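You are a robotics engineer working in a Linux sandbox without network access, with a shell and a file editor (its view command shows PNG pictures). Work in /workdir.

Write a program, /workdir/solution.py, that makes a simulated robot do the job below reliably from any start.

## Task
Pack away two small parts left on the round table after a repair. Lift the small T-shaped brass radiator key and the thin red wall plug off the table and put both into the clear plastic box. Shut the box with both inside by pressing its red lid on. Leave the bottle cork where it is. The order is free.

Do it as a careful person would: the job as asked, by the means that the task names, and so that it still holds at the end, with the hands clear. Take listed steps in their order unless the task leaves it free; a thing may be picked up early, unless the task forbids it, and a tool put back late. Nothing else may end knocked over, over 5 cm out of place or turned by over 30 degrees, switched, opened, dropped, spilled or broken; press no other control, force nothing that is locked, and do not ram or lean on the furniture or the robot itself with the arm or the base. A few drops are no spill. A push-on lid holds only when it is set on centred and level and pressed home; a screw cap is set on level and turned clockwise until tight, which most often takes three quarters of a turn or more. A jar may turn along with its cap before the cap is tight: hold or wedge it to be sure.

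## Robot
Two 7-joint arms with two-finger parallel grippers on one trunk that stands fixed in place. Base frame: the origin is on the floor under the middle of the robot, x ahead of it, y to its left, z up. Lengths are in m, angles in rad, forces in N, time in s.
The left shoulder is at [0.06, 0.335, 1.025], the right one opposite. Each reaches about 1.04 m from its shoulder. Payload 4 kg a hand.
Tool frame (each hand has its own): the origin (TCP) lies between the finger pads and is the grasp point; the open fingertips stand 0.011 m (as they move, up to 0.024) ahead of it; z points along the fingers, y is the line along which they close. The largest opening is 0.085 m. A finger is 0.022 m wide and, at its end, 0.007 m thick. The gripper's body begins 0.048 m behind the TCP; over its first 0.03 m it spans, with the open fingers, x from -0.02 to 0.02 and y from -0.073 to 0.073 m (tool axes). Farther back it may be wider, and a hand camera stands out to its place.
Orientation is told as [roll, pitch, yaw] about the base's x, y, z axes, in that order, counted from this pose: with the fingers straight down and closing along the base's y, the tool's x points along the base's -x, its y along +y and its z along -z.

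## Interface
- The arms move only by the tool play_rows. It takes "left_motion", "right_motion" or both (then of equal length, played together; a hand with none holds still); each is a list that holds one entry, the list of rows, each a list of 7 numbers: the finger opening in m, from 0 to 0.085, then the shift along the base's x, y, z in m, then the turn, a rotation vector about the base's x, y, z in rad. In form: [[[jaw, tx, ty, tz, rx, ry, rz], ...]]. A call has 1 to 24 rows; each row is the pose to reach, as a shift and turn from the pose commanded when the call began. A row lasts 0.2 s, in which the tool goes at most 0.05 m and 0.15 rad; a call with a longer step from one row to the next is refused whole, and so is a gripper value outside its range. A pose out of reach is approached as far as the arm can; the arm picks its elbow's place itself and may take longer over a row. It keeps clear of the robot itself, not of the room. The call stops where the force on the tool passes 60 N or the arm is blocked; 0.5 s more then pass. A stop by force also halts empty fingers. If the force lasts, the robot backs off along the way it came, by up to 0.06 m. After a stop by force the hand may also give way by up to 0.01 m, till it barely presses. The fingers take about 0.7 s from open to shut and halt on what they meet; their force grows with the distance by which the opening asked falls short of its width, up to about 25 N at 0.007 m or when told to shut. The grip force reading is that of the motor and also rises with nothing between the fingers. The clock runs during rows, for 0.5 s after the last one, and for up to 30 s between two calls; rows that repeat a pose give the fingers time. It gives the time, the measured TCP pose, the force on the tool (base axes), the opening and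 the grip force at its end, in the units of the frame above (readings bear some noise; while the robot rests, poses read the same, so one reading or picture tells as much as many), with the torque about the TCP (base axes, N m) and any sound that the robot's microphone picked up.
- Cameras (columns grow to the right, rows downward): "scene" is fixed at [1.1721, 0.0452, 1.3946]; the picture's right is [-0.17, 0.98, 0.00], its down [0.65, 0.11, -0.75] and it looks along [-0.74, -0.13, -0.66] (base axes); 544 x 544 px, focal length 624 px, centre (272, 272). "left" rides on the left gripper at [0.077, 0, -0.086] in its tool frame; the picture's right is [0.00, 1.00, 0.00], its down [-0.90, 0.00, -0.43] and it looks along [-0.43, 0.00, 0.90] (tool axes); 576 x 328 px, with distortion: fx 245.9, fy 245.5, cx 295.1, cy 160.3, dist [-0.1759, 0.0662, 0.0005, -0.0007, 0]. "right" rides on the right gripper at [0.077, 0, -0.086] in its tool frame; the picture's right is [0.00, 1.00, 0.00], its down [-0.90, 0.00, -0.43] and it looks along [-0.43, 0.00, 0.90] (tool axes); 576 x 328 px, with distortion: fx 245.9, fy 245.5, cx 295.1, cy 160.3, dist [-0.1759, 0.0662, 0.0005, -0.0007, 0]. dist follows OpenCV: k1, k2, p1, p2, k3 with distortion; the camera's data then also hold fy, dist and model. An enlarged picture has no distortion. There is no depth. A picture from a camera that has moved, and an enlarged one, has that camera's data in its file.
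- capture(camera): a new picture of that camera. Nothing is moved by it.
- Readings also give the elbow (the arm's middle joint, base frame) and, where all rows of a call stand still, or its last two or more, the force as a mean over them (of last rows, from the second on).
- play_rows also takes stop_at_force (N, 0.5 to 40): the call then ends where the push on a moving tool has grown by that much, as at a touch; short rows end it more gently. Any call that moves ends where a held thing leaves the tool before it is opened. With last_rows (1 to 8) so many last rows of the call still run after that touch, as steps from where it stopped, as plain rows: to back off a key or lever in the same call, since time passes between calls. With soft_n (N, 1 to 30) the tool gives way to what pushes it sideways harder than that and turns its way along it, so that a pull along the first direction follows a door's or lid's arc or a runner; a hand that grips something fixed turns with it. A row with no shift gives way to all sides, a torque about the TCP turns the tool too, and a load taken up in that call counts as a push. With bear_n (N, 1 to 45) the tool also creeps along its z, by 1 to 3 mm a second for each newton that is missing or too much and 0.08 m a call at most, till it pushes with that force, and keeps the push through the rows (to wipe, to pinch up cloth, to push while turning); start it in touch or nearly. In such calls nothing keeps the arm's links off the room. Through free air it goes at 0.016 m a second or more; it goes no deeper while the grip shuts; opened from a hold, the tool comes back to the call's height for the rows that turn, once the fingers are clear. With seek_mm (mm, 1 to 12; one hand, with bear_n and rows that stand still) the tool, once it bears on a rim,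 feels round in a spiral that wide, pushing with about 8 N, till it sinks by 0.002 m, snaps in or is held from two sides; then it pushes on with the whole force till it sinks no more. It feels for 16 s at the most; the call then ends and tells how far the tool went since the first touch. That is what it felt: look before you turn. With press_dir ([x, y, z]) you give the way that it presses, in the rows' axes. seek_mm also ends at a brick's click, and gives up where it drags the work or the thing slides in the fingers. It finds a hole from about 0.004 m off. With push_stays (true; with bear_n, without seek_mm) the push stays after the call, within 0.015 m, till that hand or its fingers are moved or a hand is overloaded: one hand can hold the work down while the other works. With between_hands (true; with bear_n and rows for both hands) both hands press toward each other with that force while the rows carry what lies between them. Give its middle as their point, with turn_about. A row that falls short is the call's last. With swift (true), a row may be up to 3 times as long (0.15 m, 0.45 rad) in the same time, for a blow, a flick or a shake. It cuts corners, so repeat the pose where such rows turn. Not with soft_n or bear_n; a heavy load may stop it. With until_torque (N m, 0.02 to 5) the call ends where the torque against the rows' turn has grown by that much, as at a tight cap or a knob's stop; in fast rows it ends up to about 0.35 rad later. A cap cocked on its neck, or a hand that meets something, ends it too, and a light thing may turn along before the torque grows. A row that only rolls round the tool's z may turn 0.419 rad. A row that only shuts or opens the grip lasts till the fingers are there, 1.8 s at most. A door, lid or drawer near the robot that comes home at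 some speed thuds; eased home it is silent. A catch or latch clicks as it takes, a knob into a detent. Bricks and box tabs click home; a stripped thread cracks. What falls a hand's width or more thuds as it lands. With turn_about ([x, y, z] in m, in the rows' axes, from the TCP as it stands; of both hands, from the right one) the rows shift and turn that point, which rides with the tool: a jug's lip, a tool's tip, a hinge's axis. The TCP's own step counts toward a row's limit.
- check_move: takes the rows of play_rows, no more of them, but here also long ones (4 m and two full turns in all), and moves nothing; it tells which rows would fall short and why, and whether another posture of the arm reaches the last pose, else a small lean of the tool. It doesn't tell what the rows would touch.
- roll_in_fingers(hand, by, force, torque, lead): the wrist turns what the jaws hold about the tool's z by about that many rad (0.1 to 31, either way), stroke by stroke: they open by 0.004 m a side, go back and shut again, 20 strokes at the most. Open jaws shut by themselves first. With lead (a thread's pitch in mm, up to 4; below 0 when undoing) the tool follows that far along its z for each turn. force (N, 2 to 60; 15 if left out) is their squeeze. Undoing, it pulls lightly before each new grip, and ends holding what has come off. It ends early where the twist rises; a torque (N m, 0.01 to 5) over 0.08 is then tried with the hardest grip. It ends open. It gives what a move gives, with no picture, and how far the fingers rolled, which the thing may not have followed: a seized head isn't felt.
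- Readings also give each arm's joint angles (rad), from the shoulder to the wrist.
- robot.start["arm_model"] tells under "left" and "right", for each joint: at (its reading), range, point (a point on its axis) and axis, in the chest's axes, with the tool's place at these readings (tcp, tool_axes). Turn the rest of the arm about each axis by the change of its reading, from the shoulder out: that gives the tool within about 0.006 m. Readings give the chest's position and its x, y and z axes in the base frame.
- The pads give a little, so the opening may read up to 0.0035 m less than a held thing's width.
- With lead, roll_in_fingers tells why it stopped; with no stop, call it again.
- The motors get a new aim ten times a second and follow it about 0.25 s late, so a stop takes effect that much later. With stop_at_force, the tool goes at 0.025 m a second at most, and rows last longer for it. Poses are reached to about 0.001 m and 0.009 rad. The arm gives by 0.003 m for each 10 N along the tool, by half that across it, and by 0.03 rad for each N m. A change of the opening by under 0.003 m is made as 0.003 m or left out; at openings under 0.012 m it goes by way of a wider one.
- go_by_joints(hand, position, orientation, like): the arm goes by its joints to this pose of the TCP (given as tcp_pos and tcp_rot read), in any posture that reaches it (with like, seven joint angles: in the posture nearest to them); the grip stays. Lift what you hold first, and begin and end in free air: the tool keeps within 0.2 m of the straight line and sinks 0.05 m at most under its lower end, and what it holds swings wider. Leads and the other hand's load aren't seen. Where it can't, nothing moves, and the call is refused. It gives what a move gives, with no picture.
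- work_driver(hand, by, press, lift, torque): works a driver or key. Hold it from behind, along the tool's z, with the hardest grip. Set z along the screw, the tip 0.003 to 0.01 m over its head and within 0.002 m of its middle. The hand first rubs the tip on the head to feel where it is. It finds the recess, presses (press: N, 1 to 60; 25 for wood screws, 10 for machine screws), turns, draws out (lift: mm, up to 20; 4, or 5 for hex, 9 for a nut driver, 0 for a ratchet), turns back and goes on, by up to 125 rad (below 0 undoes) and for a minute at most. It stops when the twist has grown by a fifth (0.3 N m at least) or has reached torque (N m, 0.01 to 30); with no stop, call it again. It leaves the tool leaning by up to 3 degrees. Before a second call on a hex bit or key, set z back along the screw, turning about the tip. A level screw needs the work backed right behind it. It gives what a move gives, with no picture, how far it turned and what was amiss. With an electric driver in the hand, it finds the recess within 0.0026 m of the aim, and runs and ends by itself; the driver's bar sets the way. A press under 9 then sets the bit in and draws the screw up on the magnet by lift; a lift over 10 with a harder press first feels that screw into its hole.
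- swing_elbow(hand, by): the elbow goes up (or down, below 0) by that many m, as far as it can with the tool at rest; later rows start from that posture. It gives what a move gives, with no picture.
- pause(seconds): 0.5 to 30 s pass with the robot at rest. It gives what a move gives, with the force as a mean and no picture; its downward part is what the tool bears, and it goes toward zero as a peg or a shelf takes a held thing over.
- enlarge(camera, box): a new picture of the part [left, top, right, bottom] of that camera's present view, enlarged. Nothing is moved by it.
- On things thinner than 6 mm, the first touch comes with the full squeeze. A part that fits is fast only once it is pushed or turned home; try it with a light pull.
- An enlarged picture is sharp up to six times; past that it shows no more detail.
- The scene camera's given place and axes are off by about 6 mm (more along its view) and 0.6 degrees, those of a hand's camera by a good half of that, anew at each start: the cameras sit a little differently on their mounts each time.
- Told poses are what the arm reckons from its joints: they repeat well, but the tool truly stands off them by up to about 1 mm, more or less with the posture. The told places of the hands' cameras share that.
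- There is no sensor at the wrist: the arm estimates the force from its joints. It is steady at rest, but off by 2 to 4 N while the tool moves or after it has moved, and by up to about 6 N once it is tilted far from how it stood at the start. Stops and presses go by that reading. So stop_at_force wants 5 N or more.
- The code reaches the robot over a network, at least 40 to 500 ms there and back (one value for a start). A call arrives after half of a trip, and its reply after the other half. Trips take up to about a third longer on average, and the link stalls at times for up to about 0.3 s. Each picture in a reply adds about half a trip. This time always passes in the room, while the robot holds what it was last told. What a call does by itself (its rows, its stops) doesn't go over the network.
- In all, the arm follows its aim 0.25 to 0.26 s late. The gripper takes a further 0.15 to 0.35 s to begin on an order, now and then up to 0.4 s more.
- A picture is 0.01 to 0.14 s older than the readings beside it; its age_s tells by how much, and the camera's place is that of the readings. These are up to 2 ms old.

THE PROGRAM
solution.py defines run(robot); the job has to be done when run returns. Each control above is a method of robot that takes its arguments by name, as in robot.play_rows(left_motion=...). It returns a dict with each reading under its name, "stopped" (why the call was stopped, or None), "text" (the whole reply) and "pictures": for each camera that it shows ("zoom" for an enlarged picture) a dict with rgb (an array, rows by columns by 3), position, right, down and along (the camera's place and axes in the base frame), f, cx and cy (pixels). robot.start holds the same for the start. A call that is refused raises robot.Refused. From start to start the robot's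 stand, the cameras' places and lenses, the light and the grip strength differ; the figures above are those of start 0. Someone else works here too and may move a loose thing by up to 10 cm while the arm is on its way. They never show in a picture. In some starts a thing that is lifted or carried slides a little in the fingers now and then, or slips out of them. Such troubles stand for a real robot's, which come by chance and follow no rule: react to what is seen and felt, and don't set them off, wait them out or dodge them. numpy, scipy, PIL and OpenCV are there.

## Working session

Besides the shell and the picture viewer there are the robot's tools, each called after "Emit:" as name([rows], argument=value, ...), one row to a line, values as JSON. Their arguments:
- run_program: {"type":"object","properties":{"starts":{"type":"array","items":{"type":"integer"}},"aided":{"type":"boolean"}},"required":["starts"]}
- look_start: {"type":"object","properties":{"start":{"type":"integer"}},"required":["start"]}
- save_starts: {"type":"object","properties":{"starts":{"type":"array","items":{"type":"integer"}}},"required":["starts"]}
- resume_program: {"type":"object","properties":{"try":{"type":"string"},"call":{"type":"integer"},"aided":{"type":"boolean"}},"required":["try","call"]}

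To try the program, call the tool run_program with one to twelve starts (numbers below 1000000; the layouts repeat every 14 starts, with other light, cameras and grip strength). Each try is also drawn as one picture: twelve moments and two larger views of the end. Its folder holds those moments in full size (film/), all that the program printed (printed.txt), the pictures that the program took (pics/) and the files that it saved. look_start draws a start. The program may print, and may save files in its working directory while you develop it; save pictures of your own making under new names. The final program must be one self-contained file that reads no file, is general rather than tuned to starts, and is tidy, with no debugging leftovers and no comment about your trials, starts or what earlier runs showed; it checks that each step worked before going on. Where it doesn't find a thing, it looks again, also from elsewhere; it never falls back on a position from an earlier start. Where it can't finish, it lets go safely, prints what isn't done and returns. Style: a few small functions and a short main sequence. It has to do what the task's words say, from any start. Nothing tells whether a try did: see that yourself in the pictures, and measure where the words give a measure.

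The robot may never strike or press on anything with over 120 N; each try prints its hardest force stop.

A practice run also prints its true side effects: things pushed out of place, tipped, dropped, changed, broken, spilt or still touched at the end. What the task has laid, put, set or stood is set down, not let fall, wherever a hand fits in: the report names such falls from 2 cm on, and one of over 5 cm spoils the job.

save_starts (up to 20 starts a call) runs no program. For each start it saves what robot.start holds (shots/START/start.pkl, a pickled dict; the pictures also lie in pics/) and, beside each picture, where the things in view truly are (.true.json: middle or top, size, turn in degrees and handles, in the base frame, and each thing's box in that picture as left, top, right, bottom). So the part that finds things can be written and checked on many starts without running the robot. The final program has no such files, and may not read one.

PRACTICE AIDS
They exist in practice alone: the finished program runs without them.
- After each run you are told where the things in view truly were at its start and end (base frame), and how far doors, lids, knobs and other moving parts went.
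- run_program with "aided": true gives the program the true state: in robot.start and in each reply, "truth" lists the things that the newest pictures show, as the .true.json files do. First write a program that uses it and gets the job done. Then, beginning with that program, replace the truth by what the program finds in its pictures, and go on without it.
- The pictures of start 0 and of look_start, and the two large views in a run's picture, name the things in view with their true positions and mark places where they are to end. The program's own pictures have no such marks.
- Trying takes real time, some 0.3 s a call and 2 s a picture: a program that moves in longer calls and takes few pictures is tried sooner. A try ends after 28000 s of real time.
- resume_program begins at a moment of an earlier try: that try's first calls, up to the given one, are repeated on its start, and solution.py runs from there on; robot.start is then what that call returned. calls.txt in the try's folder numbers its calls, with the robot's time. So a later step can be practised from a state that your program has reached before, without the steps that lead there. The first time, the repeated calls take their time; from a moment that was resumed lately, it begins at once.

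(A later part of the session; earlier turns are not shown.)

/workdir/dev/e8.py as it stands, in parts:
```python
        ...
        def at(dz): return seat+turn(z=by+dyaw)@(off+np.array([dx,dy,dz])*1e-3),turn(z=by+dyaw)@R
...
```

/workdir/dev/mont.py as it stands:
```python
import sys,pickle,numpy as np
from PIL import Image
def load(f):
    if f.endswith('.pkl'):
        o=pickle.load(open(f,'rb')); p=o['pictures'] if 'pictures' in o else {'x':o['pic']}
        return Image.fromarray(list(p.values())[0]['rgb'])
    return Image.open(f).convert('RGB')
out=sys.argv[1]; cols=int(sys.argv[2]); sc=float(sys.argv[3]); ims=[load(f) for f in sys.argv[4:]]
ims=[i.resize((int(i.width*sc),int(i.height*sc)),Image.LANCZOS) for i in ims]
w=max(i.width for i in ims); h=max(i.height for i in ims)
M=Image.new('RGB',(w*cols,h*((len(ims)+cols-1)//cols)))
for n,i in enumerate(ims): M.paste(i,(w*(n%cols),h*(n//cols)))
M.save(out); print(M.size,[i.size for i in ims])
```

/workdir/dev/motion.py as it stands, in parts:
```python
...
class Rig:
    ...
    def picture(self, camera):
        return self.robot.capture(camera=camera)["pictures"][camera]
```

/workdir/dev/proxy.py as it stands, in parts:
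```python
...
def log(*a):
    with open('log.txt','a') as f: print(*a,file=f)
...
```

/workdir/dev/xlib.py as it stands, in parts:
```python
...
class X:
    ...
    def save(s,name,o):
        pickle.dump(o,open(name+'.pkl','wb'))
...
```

View /tmp/m.png

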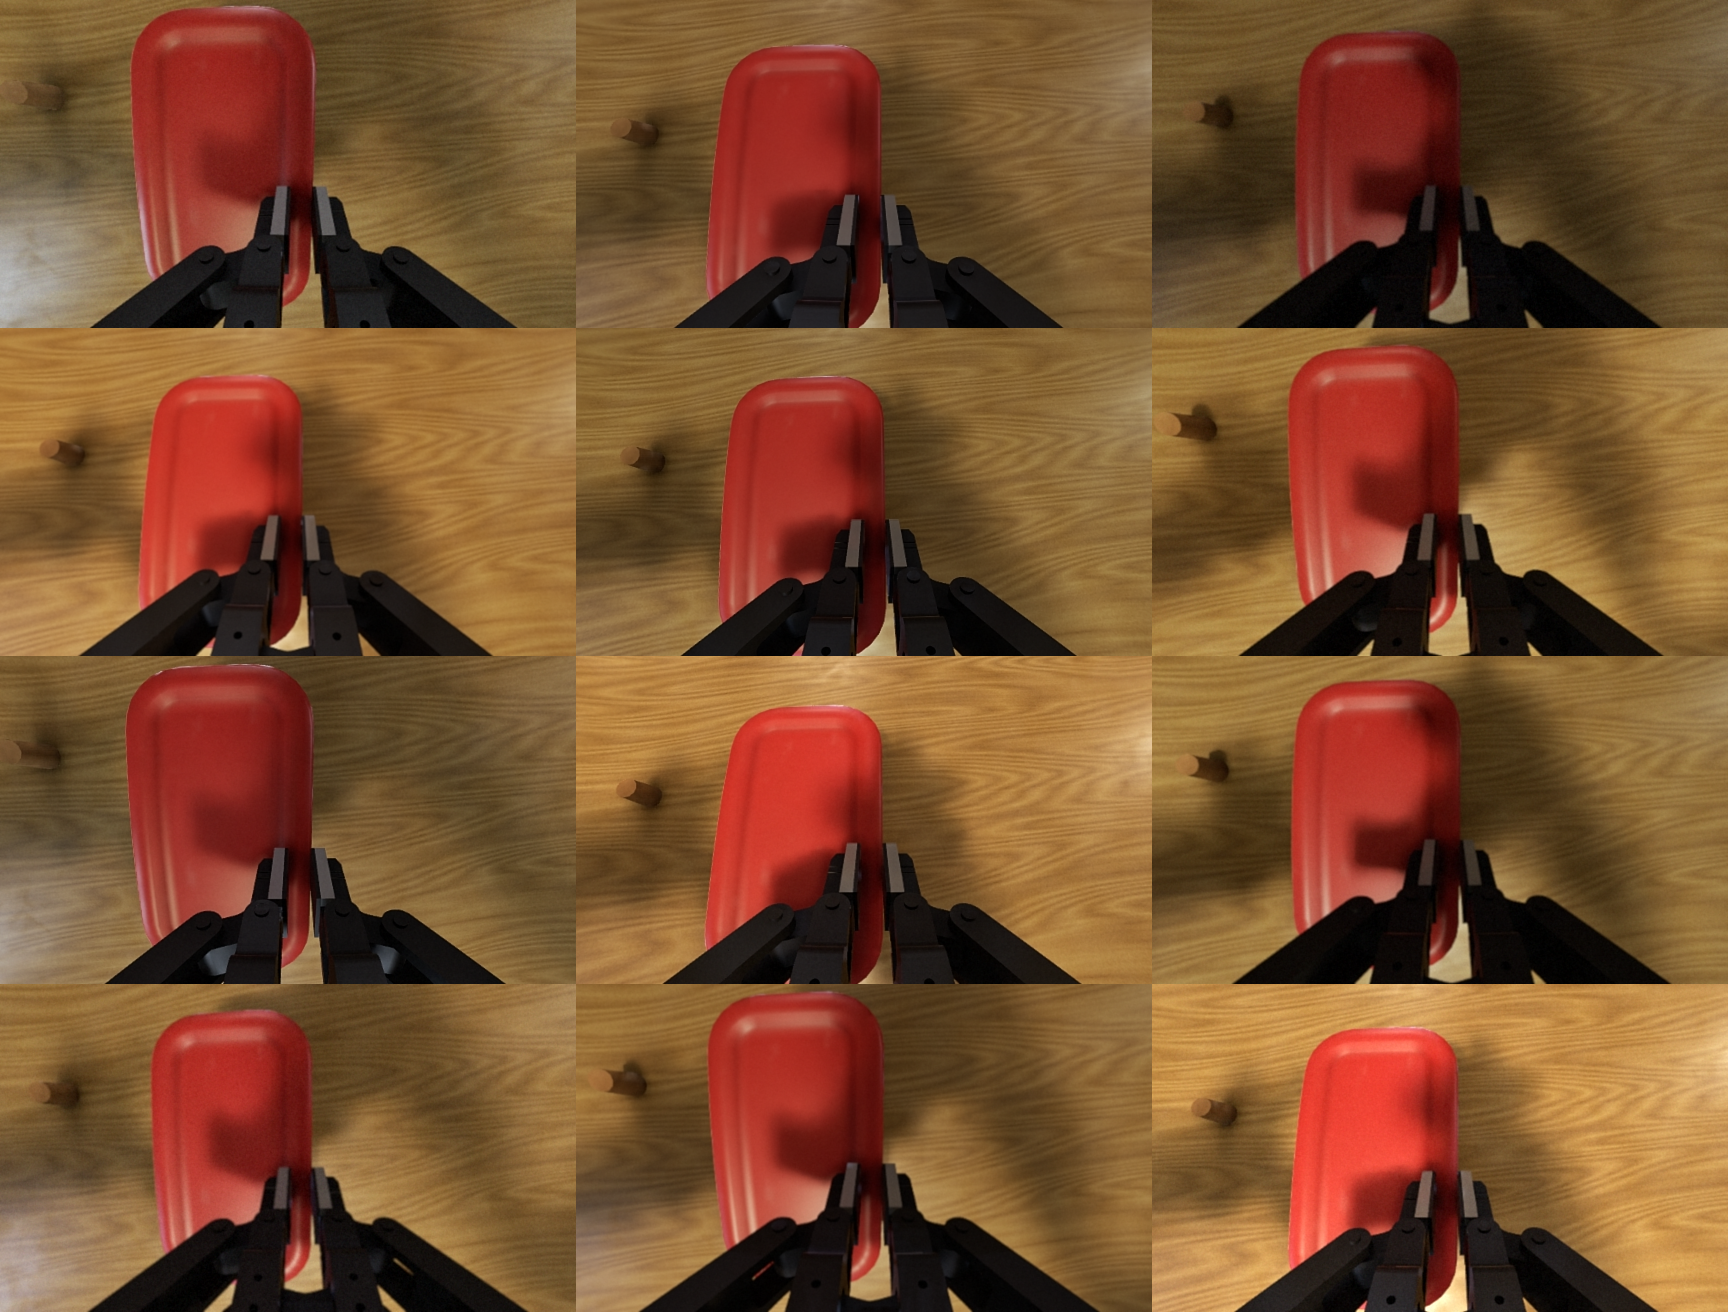

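View /tmp/m2.png

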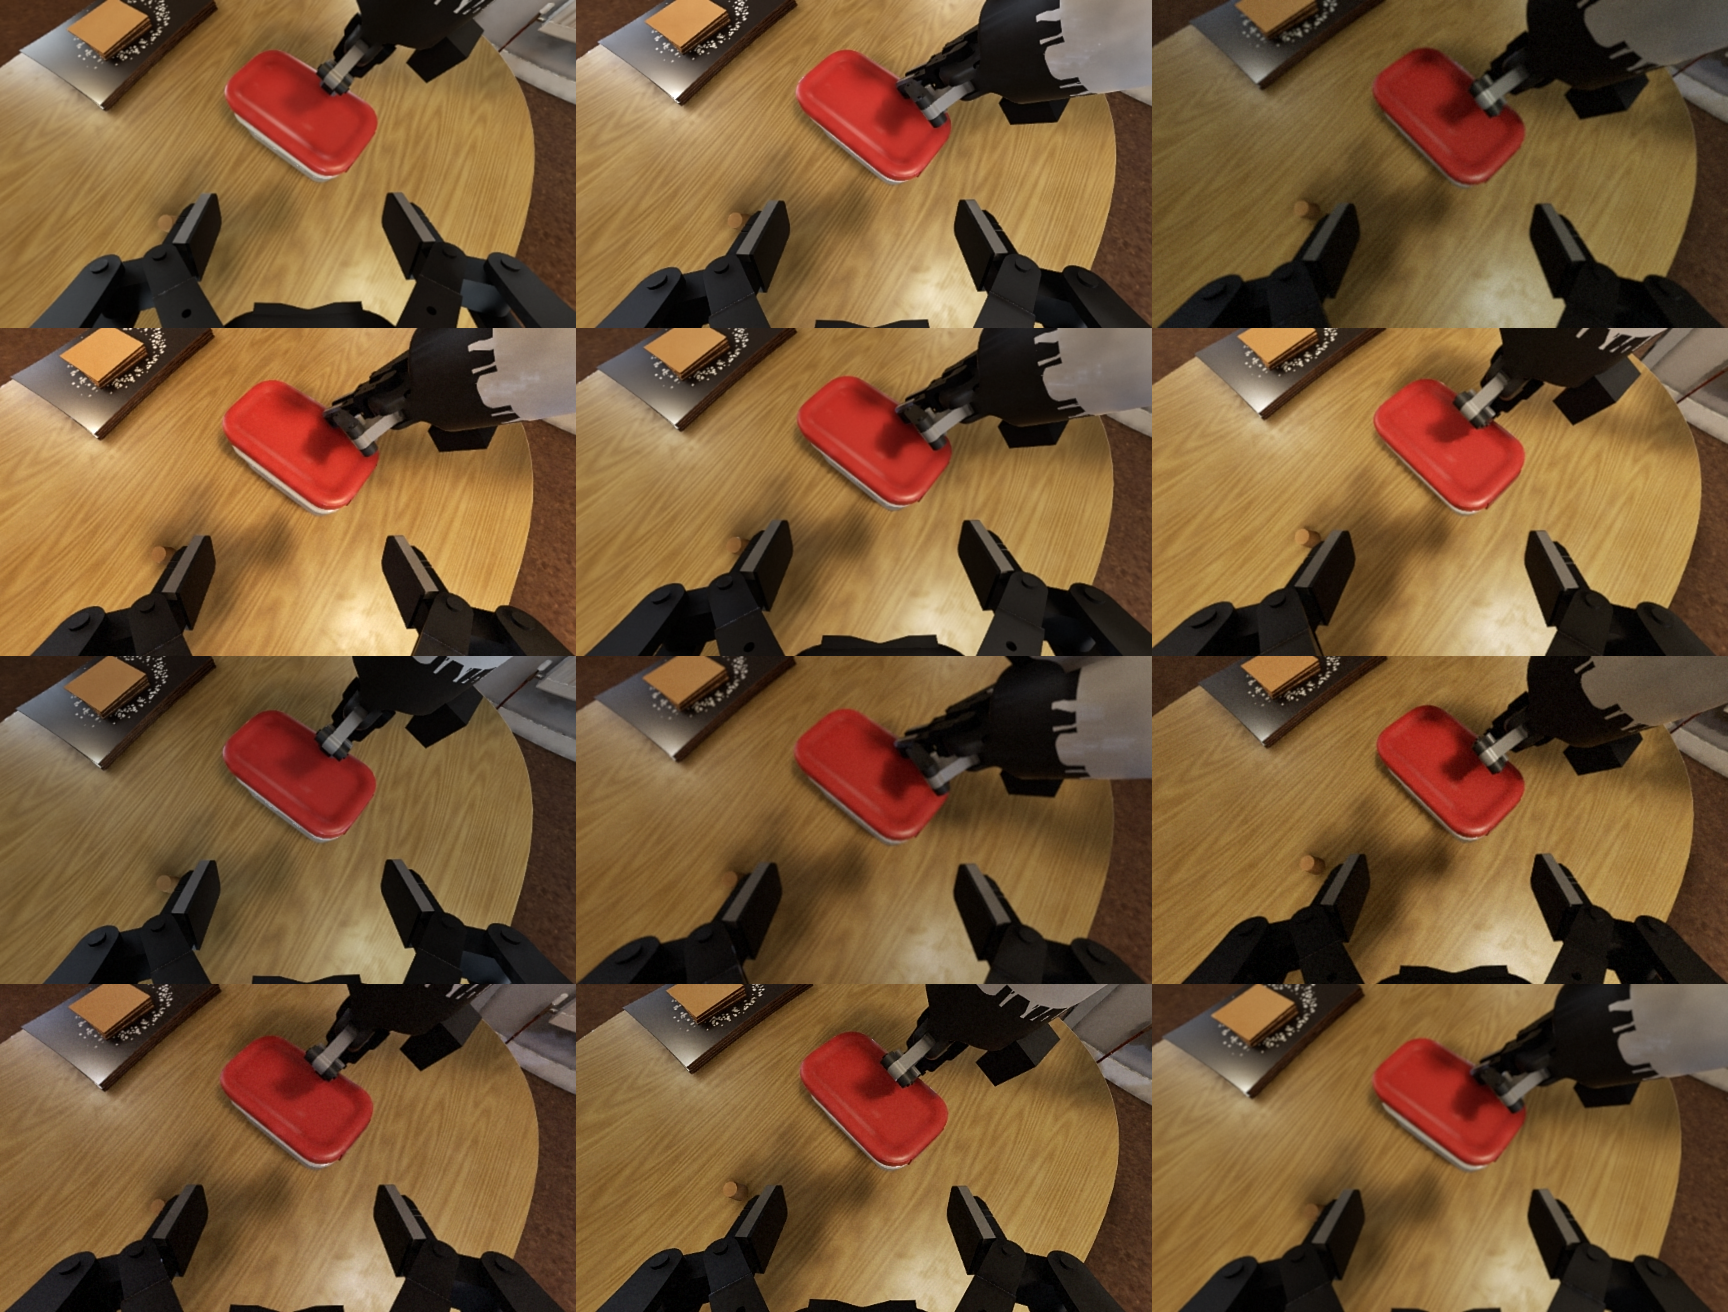

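```bash
cd /workdir && python dev/mont.py /tmp/m.png 3 1 $(for s in 3 4 5 6 7 8 9 10 11 12 13 14; do ls runs/009_start$s/*left_in_box.pkl | tail -1; done) && python dev/mont.py /tmp/m2.png 3 1 $(for s in 3 4 5 6 7 8 9 10 11 12 13 14; do ls runs/009_start$s/*top_key.pkl | head -1; done)
```

```text
(1728, 1312) [(576, 328), (576, 328), (576, 328), (576, 328), (576, 328), (576, 328), (576, 328), (576, 328), (576, 328), (576, 328), (576, 328), (576, 328)]
(1728, 1312) [(576, 328), (576, 328), (576, 328), (576, 328), (576, 328), (576, 328), (576, 328), (576, 328), (576, 328), (576, 328), (576, 328), (576, 328)]
```

View /tmp/m.png

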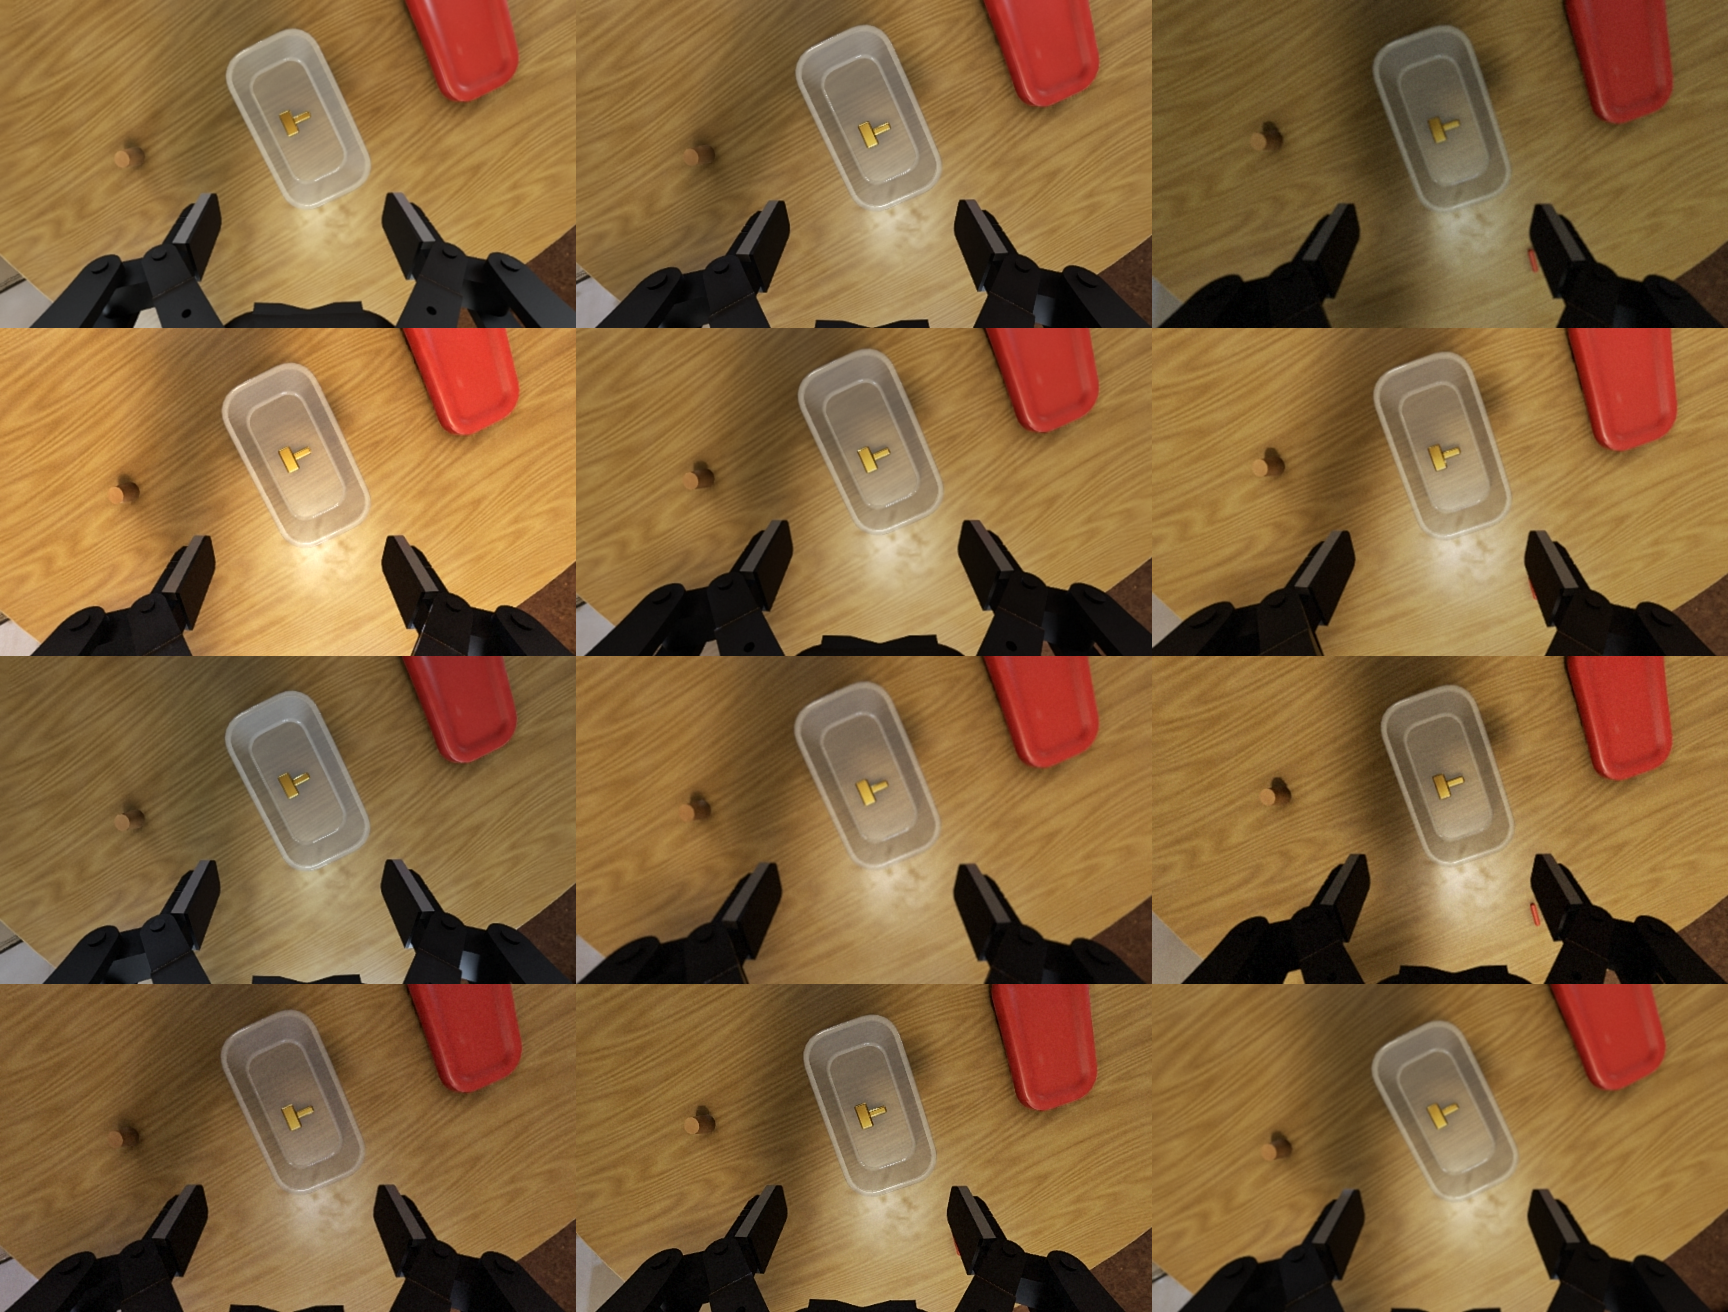

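View /tmp/m2.png

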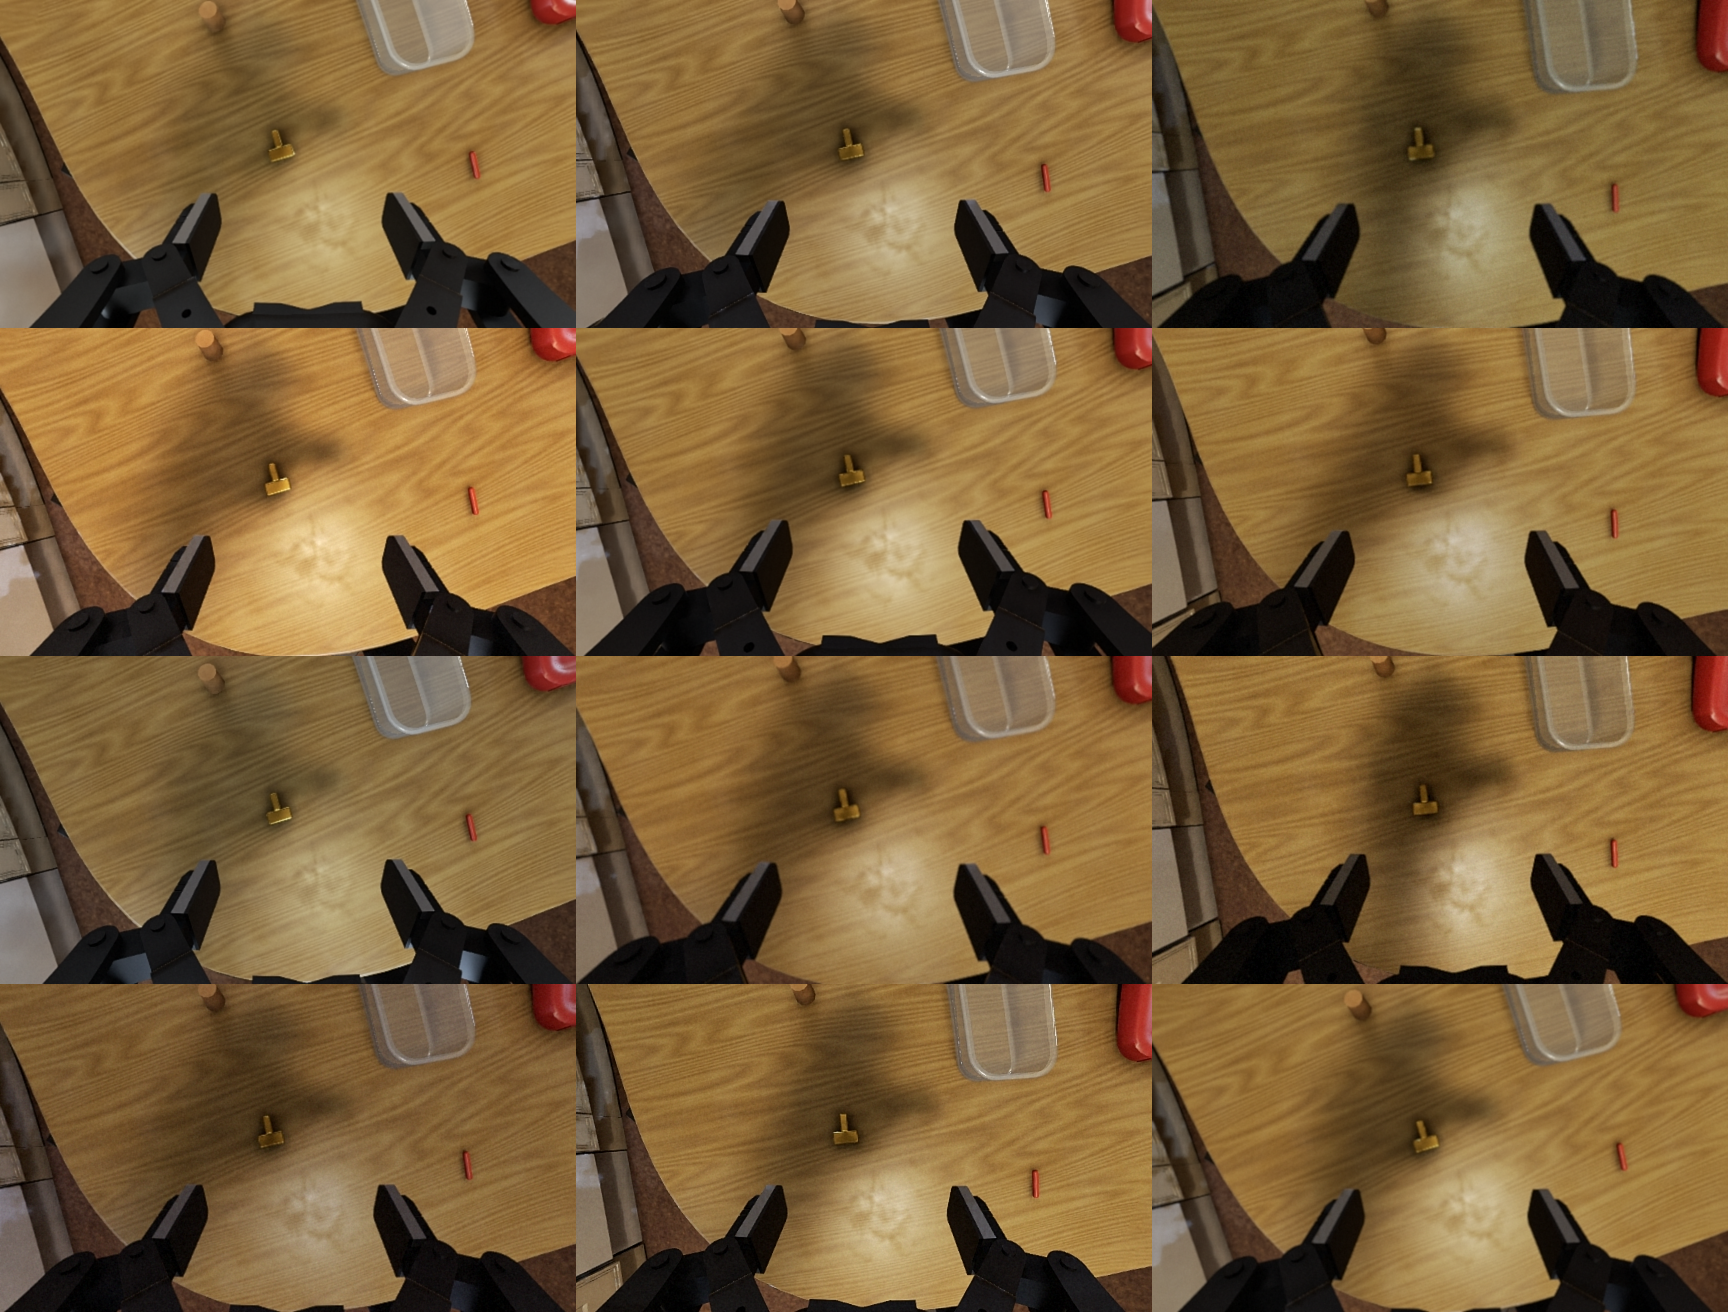

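```bash
cd /workdir && cat > dev/view.py <<'EOF'
class View:
    """A picture and the camera that took it."""

    def __init__(self, picture):
        self.rgb = np.asarray(picture["rgb"], np.float32)
        self.eye = np.array(picture["position"])
        self.axes = np.array([picture["right"], picture["down"], picture["along"]])
        self.lens = np.array([[picture["f"], 0, picture["cx"] - 0.5],
                              [0, picture.get("fy", picture["f"]), picture["cy"] - 0.5], [0, 0, 1]])
        self.dist = np.array(picture.get("dist", [0.0] * 5), float)

    def slopes(self, points):
        local = (points - self.eye) @ self.axes.T
        return local[..., :2] / np.maximum(local[..., 2:], 1e-3)

    def pixel_slopes(self, pixels):
        return cv2.undistortPoints(np.float64(pixels).reshape(-1, 1, 2), self.lens, self.dist)[:, 0]

    def plan(self, centre, half, cell):
        """The level square round `centre` as seen from above: columns run along x, rows along y."""
        count = int(half / cell)
        grid_to_local = self.axes @ np.column_stack([[cell, 0, 0], [0, cell, 0], centre - self.eye])
        middle = np.array([[1.0, 0, count], [0, 1, count], [0, 0, 1]])
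        u, v = cv2.initUndistortRectifyMap(self.lens, self.dist, np.linalg.inv(grid_to_local), middle,
                                           (2 * count + 1,) * 2, cv2.CV_32FC1)
        return cv2.remap(self.rgb, u, v, cv2.INTER_LINEAR, borderMode=cv2.BORDER_CONSTANT, borderValue=0)
EOF
cat > dev/t0.py <<'EOF'
exec(open('dev/motion.py').read()); exec(open('dev/view.py').read())
import pickle,glob
from PIL import Image
rows=[]
for tag,name,dz in [('top_key','radiator key',0.002),('pre_key','radiator key',0.002),('low_key','radiator key',0.002),('left_in_box','radiator key',0.002),('right_in_box','radiator key',0.002),('left_park','radiator key',0.002),('scene_scene','radiator key',0.002),('pre_plug','wall plug',0),('right_in_box','wall plug',0),('left_in_box','cork',0.014)]:
    r=[]
    for s in range(3,13):
        o=pickle.load(open(sorted(glob.glob(f'runs/009_start{s}/*{tag}.pkl'))[0],'rb'))
        c=np.array(o['truth'][name]['centre'])+[0,0,dz]
        r.append(View(o['pic']).plan(c,0.032,0.0004))
    rows.append(np.hstack(r))
Image.fromarray(np.vstack(rows).astype('uint8')).save('/tmp/m.png')
print({k:v for k,v in o['pic'].items() if k!='rgb'})
EOF
python dev/t0.py
```

```text
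{'position': array([0.6995, 0.0486, 1.0304]), 'right': array([-0.4045, -0.9145, -0.0036]), 'down': array([-0.9035,  0.399 ,  0.1569]), 'along': array([-0.1421,  0.0668, -0.9876]), 'f': 245.9, 'cx': 295.1, 'cy': 160.3, 'fy': 245.5, 'dist': array([-0.1759,  0.0662,  0.0005, -0.0007,  0.    ]), 'model': 'radial', 'age_s': 0.042}
```

View /tmp/m.png

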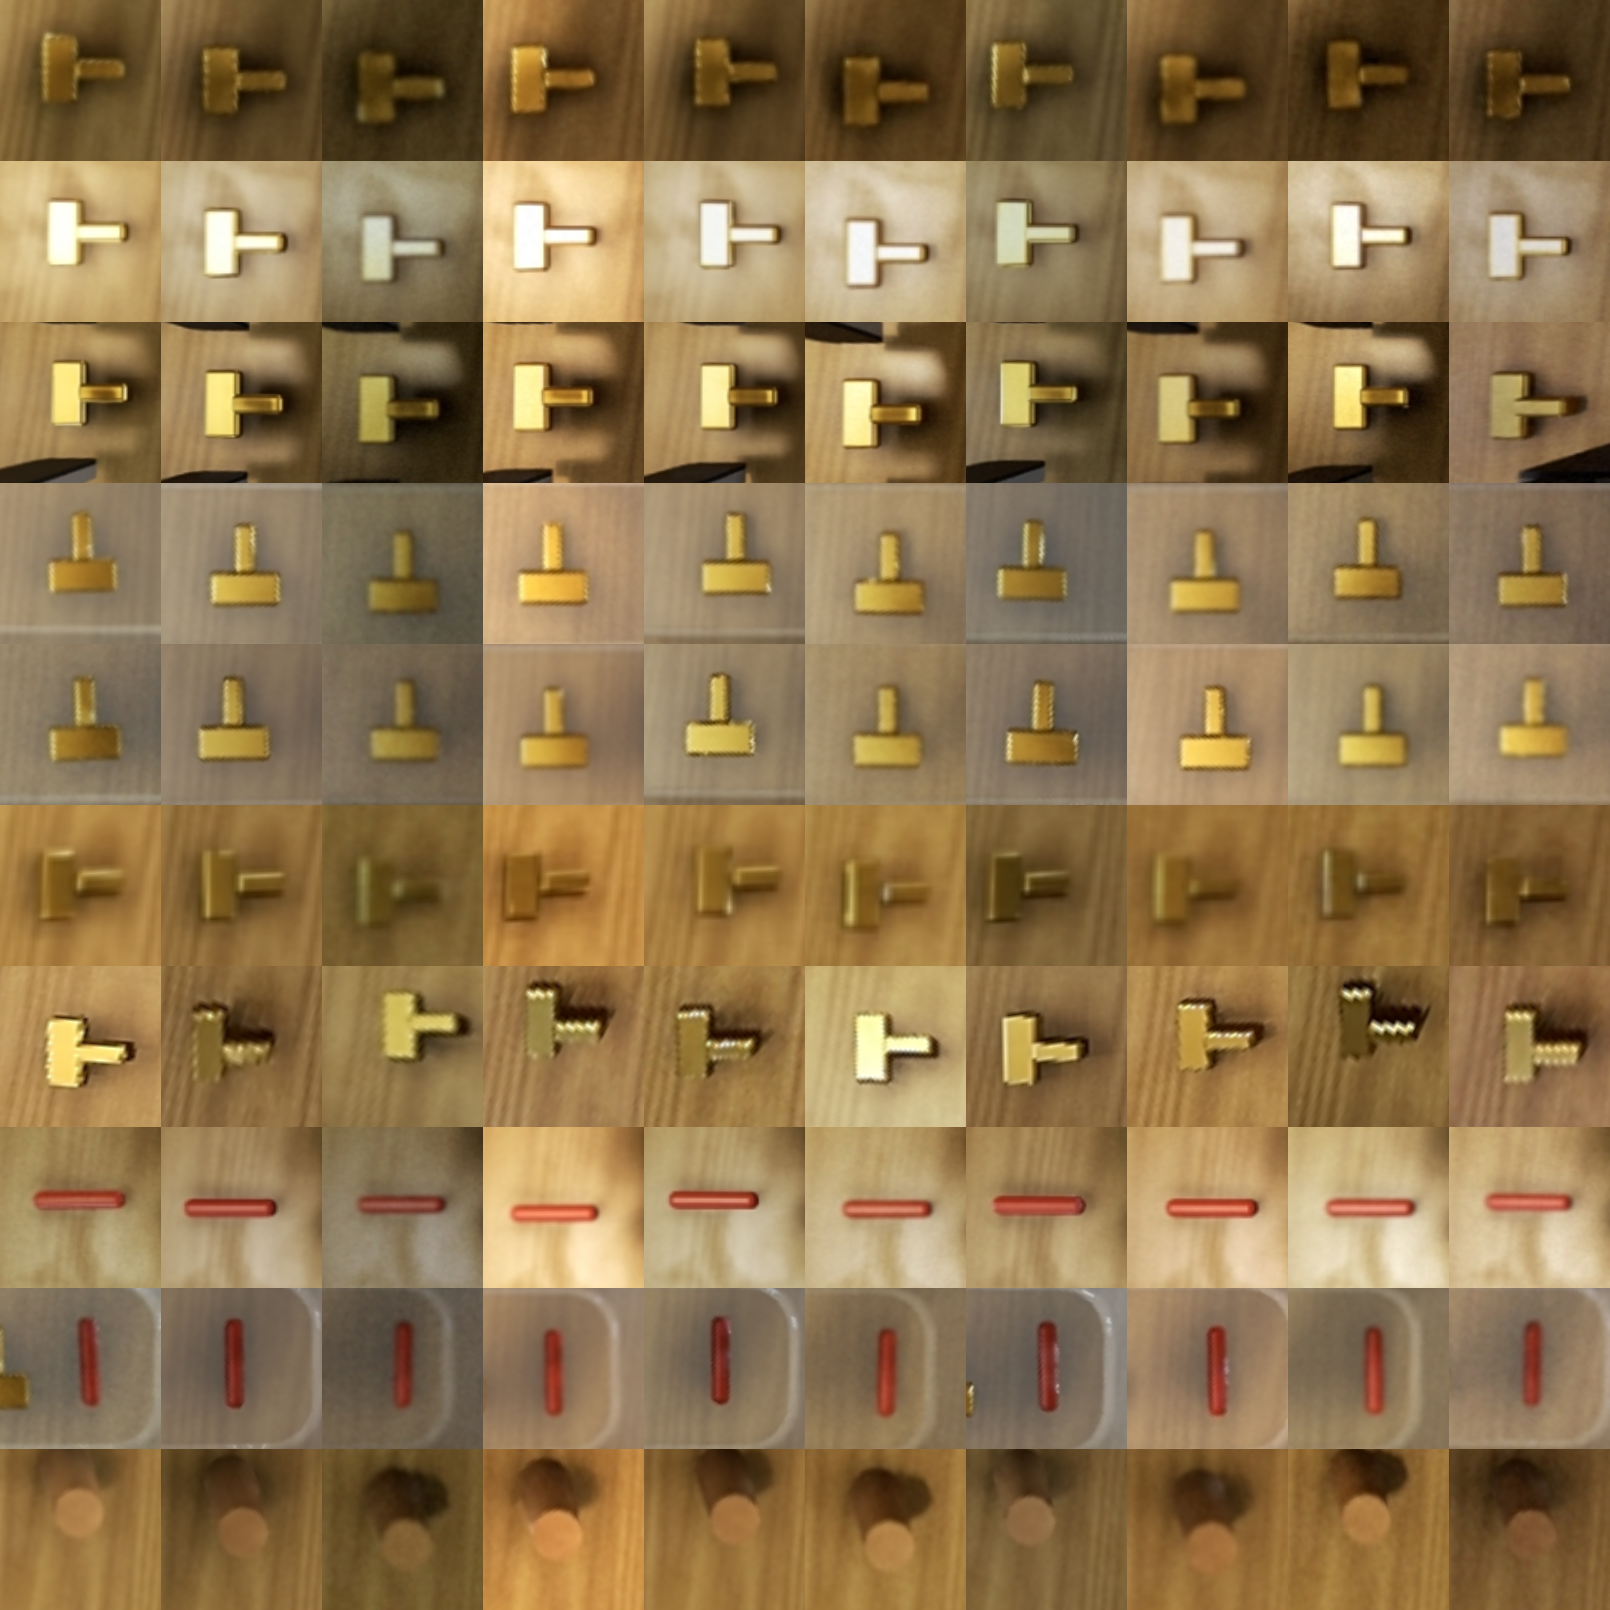

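```bash
cd /workdir && cat > dev/match.py <<'EOF'
from collections import namedtuple

Shape = namedtuple("Shape", "outline height cue turns cell least")
Found = namedtuple("Found", "pos yaw score")


def rounded(length, width, radius):
    """A rounded rectangle's corners, counterclockwise, as complex numbers."""
    corners = [complex(sx * (length / 2 - radius), sy * (width / 2 - radius)) for sx, sy in ((1, 1), (-1, 1), (-1, -1), (1, -1))]
    return np.concatenate([c + radius * 1j ** (k + np.linspace(0, 1, 9)) for k, c in enumerate(corners)])


def slope(image):
    image = cv2.GaussianBlur(image, (0, 0), 0.8)
    return (cv2.Sobel(image, -1, 1, 0) + 1j * cv2.Sobel(image, -1, 0, 1)) / 8


def redness(rgb):
    r, g, b = np.moveaxis(rgb, -1, 0)
    return ((r - g) - 0.7 * (r - b)) / (r + 20)


def paleness(rgb):
    return np.log((rgb[..., 2] + 10) / (rgb[..., 0] + 10)) + 0.3 * np.log(rgb[..., 2] + 10)


def edges(rgb, cue):
    """Edge directions of strength up to 1: toward less of the cue, or with no cue, of any contrast at twice the angle."""
    if cue:
        rise = slope(cue(rgb))
        return -rise / np.hypot(abs(rise), 0.02)
    rise = slope(np.log(rgb + 10))
    return (rise ** 2).sum(-1) / ((abs(rise) ** 2).sum(-1) + 0.05 ** 2)


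def stencil(shape, yaw, cell):
    corners = shape.outline * np.exp(1j * yaw) / cell
    half = int(abs(corners).max()) + 2
    sheet = np.zeros((2 * half + 1,) * 2, np.complex64)
    ends = np.r_[corners, corners[0]]
    way = np.r_[0, np.cumsum(abs(np.diff(ends)))]
    path = np.interp(np.arange(0, way[-1], 0.25), way, ends) + half * (1 + 1j)
    normals = -1j * np.gradient(path) / abs(np.gradient(path))
    np.add.at(sheet, (np.rint(path.imag).astype(int), np.rint(path.real).astype(int)), normals ** (1 if shape.cue else 2) / len(path))
    return sheet


def channels(image):
    return np.dstack([image.real, image.imag]).astype(np.float32)


def scores(view, shape, centre, radius, cell, yaws):
    field = channels(edges(view.plan(centre, radius + abs(shape.outline).max() + 3 * cell, cell), shape.cue))
    return np.array([cv2.matchTemplate(field, channels(stencil(shape, yaw, cell)), cv2.TM_CCORR) for yaw in yaws])


def match(view, shape, centre, radius, cell, yaws):
    s = scores(view, shape, centre, radius, cell, yaws)
    k, row, column = np.unravel_index(s.argmax(), s.shape)
    return Found(centre + cell * np.array([column - s.shape[2] // 2, row - s.shape[1] // 2, 0]), yaws[k], s.max())


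KEY = Shape(1e-3 * np.array([16.5 + 4j, -3.5 + 4j, -3.5 + 14j, -16.5 + 14j, -16.5 - 14j, -3.5 - 14j, -3.5 - 4j, 16.5 - 4j]), 0.006, None, np.radians(np.arange(0, 360, 10)), 0.0012, 0.5)
PLUG = Shape(rounded(0.035, 0.007, 0.003), 0.0035, redness, np.radians(np.arange(0, 180, 10)), 0.0015, 0.5)
CORK = Shape(rounded(0.0201, 0.0201, 0.01), 0.028, None, np.zeros(1), 0.0012, 0.5)
BOX = Shape(rounded(0.162, 0.090, 0.022), 0.061, paleness, np.radians(np.arange(0, 180, 4)), 0.003, 0.5)
LID = Shape(rounded(0.170, 0.098, 0.026), 0.018, redness, np.radians(np.arange(0, 180, 4)), 0.004, 0.5)
EOF
cat > dev/t1.py <<'EOF'
exec(open('dev/motion.py').read()); exec(open('dev/view.py').read()); exec(open('dev/match.py').read())
import pickle,glob,sys,time
cv2.setNumThreads(1)
name,shape={'key':('radiator key',KEY),'plug':('wall plug',PLUG),'box':('food box',BOX),'lid':('lid',LID),'cork':('cork',CORK)}[sys.argv[1]]
for tag in sys.argv[2:]:
    out=[];t0=time.time()
    for s in range(3,15):
        o=pickle.load(open(sorted(glob.glob(f'runs/009_start{s}/*{tag}.pkl'))[0],'rb'))
        if name not in o['truth']: continue
        c=np.array(o['truth'][name]['centre']); C=np.array([0.7,0.05,0.75+shape.height+(0.004 if 'in_box' in tag and name in('radiator key','wall plug') and c[2]>0.756 else 0)])
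        S=scores(View(o['pic']),shape,C,0.35,shape.cell,shape.turns).max(0)
        n=S.shape[0]//2; X,Y=np.meshgrid(C[0]+(np.arange(2*n+1)-n)*shape.cell,C[1]+(np.arange(2*n+1)-n)*shape.cell)
        d=np.hypot(X-c[0],Y-c[1]); 
        out.append((S[d<0.015].max(),S[d>0.04].max()))
    out=np.array(out); print(f'{tag:14s}','true',' '.join(f'{x:.2f}' for x in out[:,0]),'| false',' '.join(f'{x:.2f}' for x in out[:,1]),f'{(time.time()-t0)/12:.2f}s')
EOF
(python dev/t1.py key top_key pre_key low_key left_in_box right_in_box left_park scene_scene left_watch_box > /tmp/a.txt &  python dev/t1.py plug top_key pre_plug low_plug right_in_box right_park scene_scene > /tmp/b.txt; python dev/t1.py box left_in_box right_in_box left_watch_box left_over_box right_over_box left_park right_park scene_scene top_key >> /tmp/b.txt;  python dev/t1.py lid lid_top lid_low right_park left_park right_in_box scene_scene >> /tmp/b.txt; python dev/t1.py cork left_in_box right_in_box left_park top_key scene_scene >>/tmp/b.txt; wait); cat /tmp/a.txt /tmp/b.txt
```

```text
top_key        true 0.65 0.72 0.75 0.75 0.76 0.77 0.68 0.76 0.76 0.73 0.78 0.72 | false 0.46 0.42 0.43 0.43 0.43 0.42 0.45 0.45 0.48 0.44 0.47 0.43 1.11s
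pre_key        true 0.60 0.60 0.57 0.61 0.56 0.57 0.59 0.57 0.55 0.53 0.60 0.55 | false 0.46 0.44 0.46 0.47 0.43 0.43 0.42 0.40 0.45 0.42 0.49 0.43 1.15s
low_key        true 0.65 0.65 0.73 0.71 0.65 0.67 0.65 0.65 0.58 0.61 0.64 0.68 | false 0.39 0.45 0.42 0.43 0.45 0.41 0.42 0.43 0.39 0.52 0.47 0.39 1.07s
left_in_box    true 0.61 0.63 0.63 0.65 0.66 0.62 0.61 0.65 0.64 0.62 0.62 0.61 | false 0.48 0.44 0.45 0.43 0.41 0.42 0.45 0.41 0.42 0.44 0.40 0.40 1.05s
right_in_box   true 0.66 0.68 0.61 0.58 0.64 0.60 0.62 0.68 0.65 0.64 0.61 0.66 | false 0.41 0.41 0.43 0.40 0.43 0.42 0.42 0.45 0.45 0.41 0.44 0.43 1.04s
left_park      true 0.56 0.56 0.47 0.60 0.58 0.60 0.56 0.53 0.53 0.50 0.62 0.59 | false 0.40 0.45 0.48 0.41 0.47 0.48 0.39 0.42 0.45 0.49 0.47 0.47 1.04s
scene_scene    true 0.65 0.48 0.65 0.41 0.55 0.63 0.70 0.55 0.60 0.52 0.48 0.44 | false 0.40 0.42 0.40 0.47 0.43 0.39 0.40 0.42 0.42 0.45 0.40 0.39 1.03s
left_watch_box true 0.72 0.77 0.69 0.72 0.73 0.71 0.75 0.76 0.63 0.77 0.72 0.66 | false 0.47 0.44 0.45 0.44 0.41 0.54 0.43 0.45 0.47 0.41 0.44 0.40 1.06s
top_key        true 0.90 0.91 0.90 0.91 0.91 0.90 0.92 0.90 0.91 0.91 0.90 0.91 | false 0.54 0.61 0.60 0.61 0.58 0.59 0.58 0.56 0.73 0.77 0.62 0.58 0.44s
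pre_plug       true 0.94 0.91 0.89 0.90 0.91 0.89 0.93 0.89 0.89 0.91 0.91 0.90 | false 0.60 0.53 0.57 0.55 0.49 0.71 0.55 0.53 0.62 0.58 0.63 0.65 0.46s
low_plug       true 0.95 0.97 0.95 0.95 0.95 0.94 0.94 0.93 0.94 0.95 0.95 0.95 | false 0.64 0.61 0.61 0.54 0.61 0.66 0.69 0.58 0.59 0.69 0.68 0.60 0.48s
right_in_box   true 0.89 0.91 0.88 0.89 0.91 0.91 0.90 0.90 0.91 0.87 0.89 0.91 | false 0.62 0.56 0.59 0.65 0.62 0.58 0.70 0.57 0.62 0.61 0.58 0.61 0.48s
right_park     true 0.87 0.87 0.85 0.87 0.87 0.86 0.88 0.85 0.87 0.83 0.85 0.87 | false 0.71 0.67 0.64 0.72 0.72 0.74 0.70 0.73 0.63 0.55 0.62 0.74 0.47s
scene_scene    true 0.92 0.90 0.91 0.91 0.91 0.91 0.92 0.91 0.91 0.89 0.88 0.89 | false 0.78 0.75 0.68 0.81 0.84 0.69 0.79 0.84 0.79 0.82 0.82 0.83 0.43s
left_in_box    true 0.98 0.98 0.94 0.93 0.96 0.90 0.98 0.95 0.88 0.94 0.96 0.94 | false 0.66 0.68 0.71 0.65 0.68 0.70 0.71 0.66 0.75 0.68 0.69 0.68 0.25s
right_in_box   true 0.99 0.96 0.92 0.95 0.94 0.86 0.98 0.93 0.84 0.93 0.94 0.90 | false 0.71 0.66 0.64 0.71 0.62 0.65 0.71 0.59 0.64 0.64 0.68 0.71 0.24s
left_watch_box true 0.99 0.99 0.99 0.99 0.99 0.99 0.99 0.99 0.99 0.99 0.99 0.99 | false 0.60 0.67 0.69 0.62 0.65 0.65 0.60 0.63 0.73 0.67 0.66 0.61 0.23s
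left_over_box  true 0.83 0.92 0.81 0.85 0.84 0.68 0.85 0.70 0.66 0.72 0.77 0.88 | false 0.69 0.52 0.69 0.67 0.51 0.66 0.67 0.53 0.57 0.55 0.60 0.64 0.23s
right_over_box true 0.92 0.86 0.74 0.90 0.93 0.73 0.83 0.88 0.70 0.79 0.77 0.84 | false 0.68 0.55 0.60 0.58 0.60 0.63 0.67 0.56 0.64 0.56 0.59 0.61 0.25s
left_park      true 0.49 0.70 0.53 0.55 0.73 0.51 0.55 0.77 0.55 0.73 0.53 0.54 | false 0.71 0.63 0.61 0.63 0.66 0.62 0.61 0.68 0.64 0.59 0.63 0.64 0.24s
right_park     true 0.46 0.69 0.29 0.52 0.76 0.28 0.48 0.67 0.29 0.39 0.29 0.53 | false 0.66 0.56 0.63 0.65 0.57 0.60 0.67 0.60 0.63 0.58 0.58 0.67 0.26s
scene_scene    true 0.98 0.98 0.98 0.98 0.99 0.99 0.97 0.97 0.98 0.98 0.96 0.94 | false 0.59 0.58 0.61 0.56 0.55 0.60 0.61 0.70 0.63 0.56 0.59 0.54 0.24s
top_key        true 0.44 0.46 0.51 0.46 0.44 0.51 0.46 0.48 0.54 0.47 0.54 0.46 | false 0.65 0.66 0.75 0.69 0.71 0.74 0.64 0.73 0.72 0.69 0.71 0.71 0.23s
lid_top        true 0.96 0.96 0.97 0.97 0.97 0.97 0.95 0.96 0.97 0.97 0.97 0.97 | false 0.48 0.50 0.47 0.50 0.49 0.49 0.48 0.47 0.49 0.46 0.47 0.46 0.17s
lid_low        true 0.81 0.80 0.85 0.86 0.83 0.85 0.75 0.80 0.84 0.83 0.83 0.82 | false 0.44 0.49 0.44 0.51 0.51 0.47 0.43 0.54 0.47 0.45 0.45 0.53 0.17s
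right_park     true 0.56 0.81 0.59 0.57 0.90 0.58 0.57 0.75 0.81 0.59 | false 0.52 0.48 0.51 0.53 0.50 0.50 0.52 0.45 0.51 0.52 0.15s
left_park      true 0.15 0.38 0.46 0.14 0.40 0.51 0.12 0.37 0.38 0.13 | false 0.32 0.37 0.44 0.32 0.35 0.48 0.39 0.35 0.35 0.31 0.14s
right_in_box   true 0.78 0.62 0.71 0.88 0.69 0.70 0.75 0.63 0.70 0.71 0.63 0.82 | false 0.47 0.50 0.53 0.52 0.50 0.56 0.53 0.52 0.57 0.56 0.57 0.47 0.17s
scene_scene    true 0.92 0.75 0.85 0.60 0.67 0.87 0.97 0.60 0.62 0.56 | false 0.64 0.61 0.62 0.53 0.62 0.61 0.64 0.54 0.46 0.40 0.13s
left_in_box    true 0.74 0.63 0.70 0.51 0.55 0.69 0.65 0.59 0.70 0.49 0.72 0.59 | false 0.50 0.54 0.53 0.54 0.59 0.49 0.51 0.54 0.56 0.51 0.56 0.48 0.07s
right_in_box   true 0.38 0.16 0.15 0.19 0.15 0.15 0.32 0.16 0.15 0.16 0.15 0.35 | false 0.59 0.52 0.62 0.64 0.47 0.49 0.51 0.50 0.61 0.53 0.62 0.46 0.07s
left_park      true 0.15 0.83 0.00 0.15 0.82 0.00 0.78 0.00 0.85 0.00 0.14 | false 0.45 0.59 0.52 0.48 0.49 0.56 0.48 0.50 0.51 0.66 0.60 0.06s
top_key        true 0.79 0.40 0.48 0.80 0.44 0.65 0.85 0.41 0.50 0.51 0.60 0.75 | false 0.53 0.55 0.50 0.55 0.59 0.53 0.60 0.53 0.58 0.52 0.50 0.53 0.07s
scene_scene    true 0.42 0.58 0.57 0.58 0.74 0.16 0.80 0.72 0.67 0.68 0.55 | false 0.51 0.54 0.42 0.41 0.41 0.43 0.42 0.48 0.43 0.54 0.44 0.06s
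```

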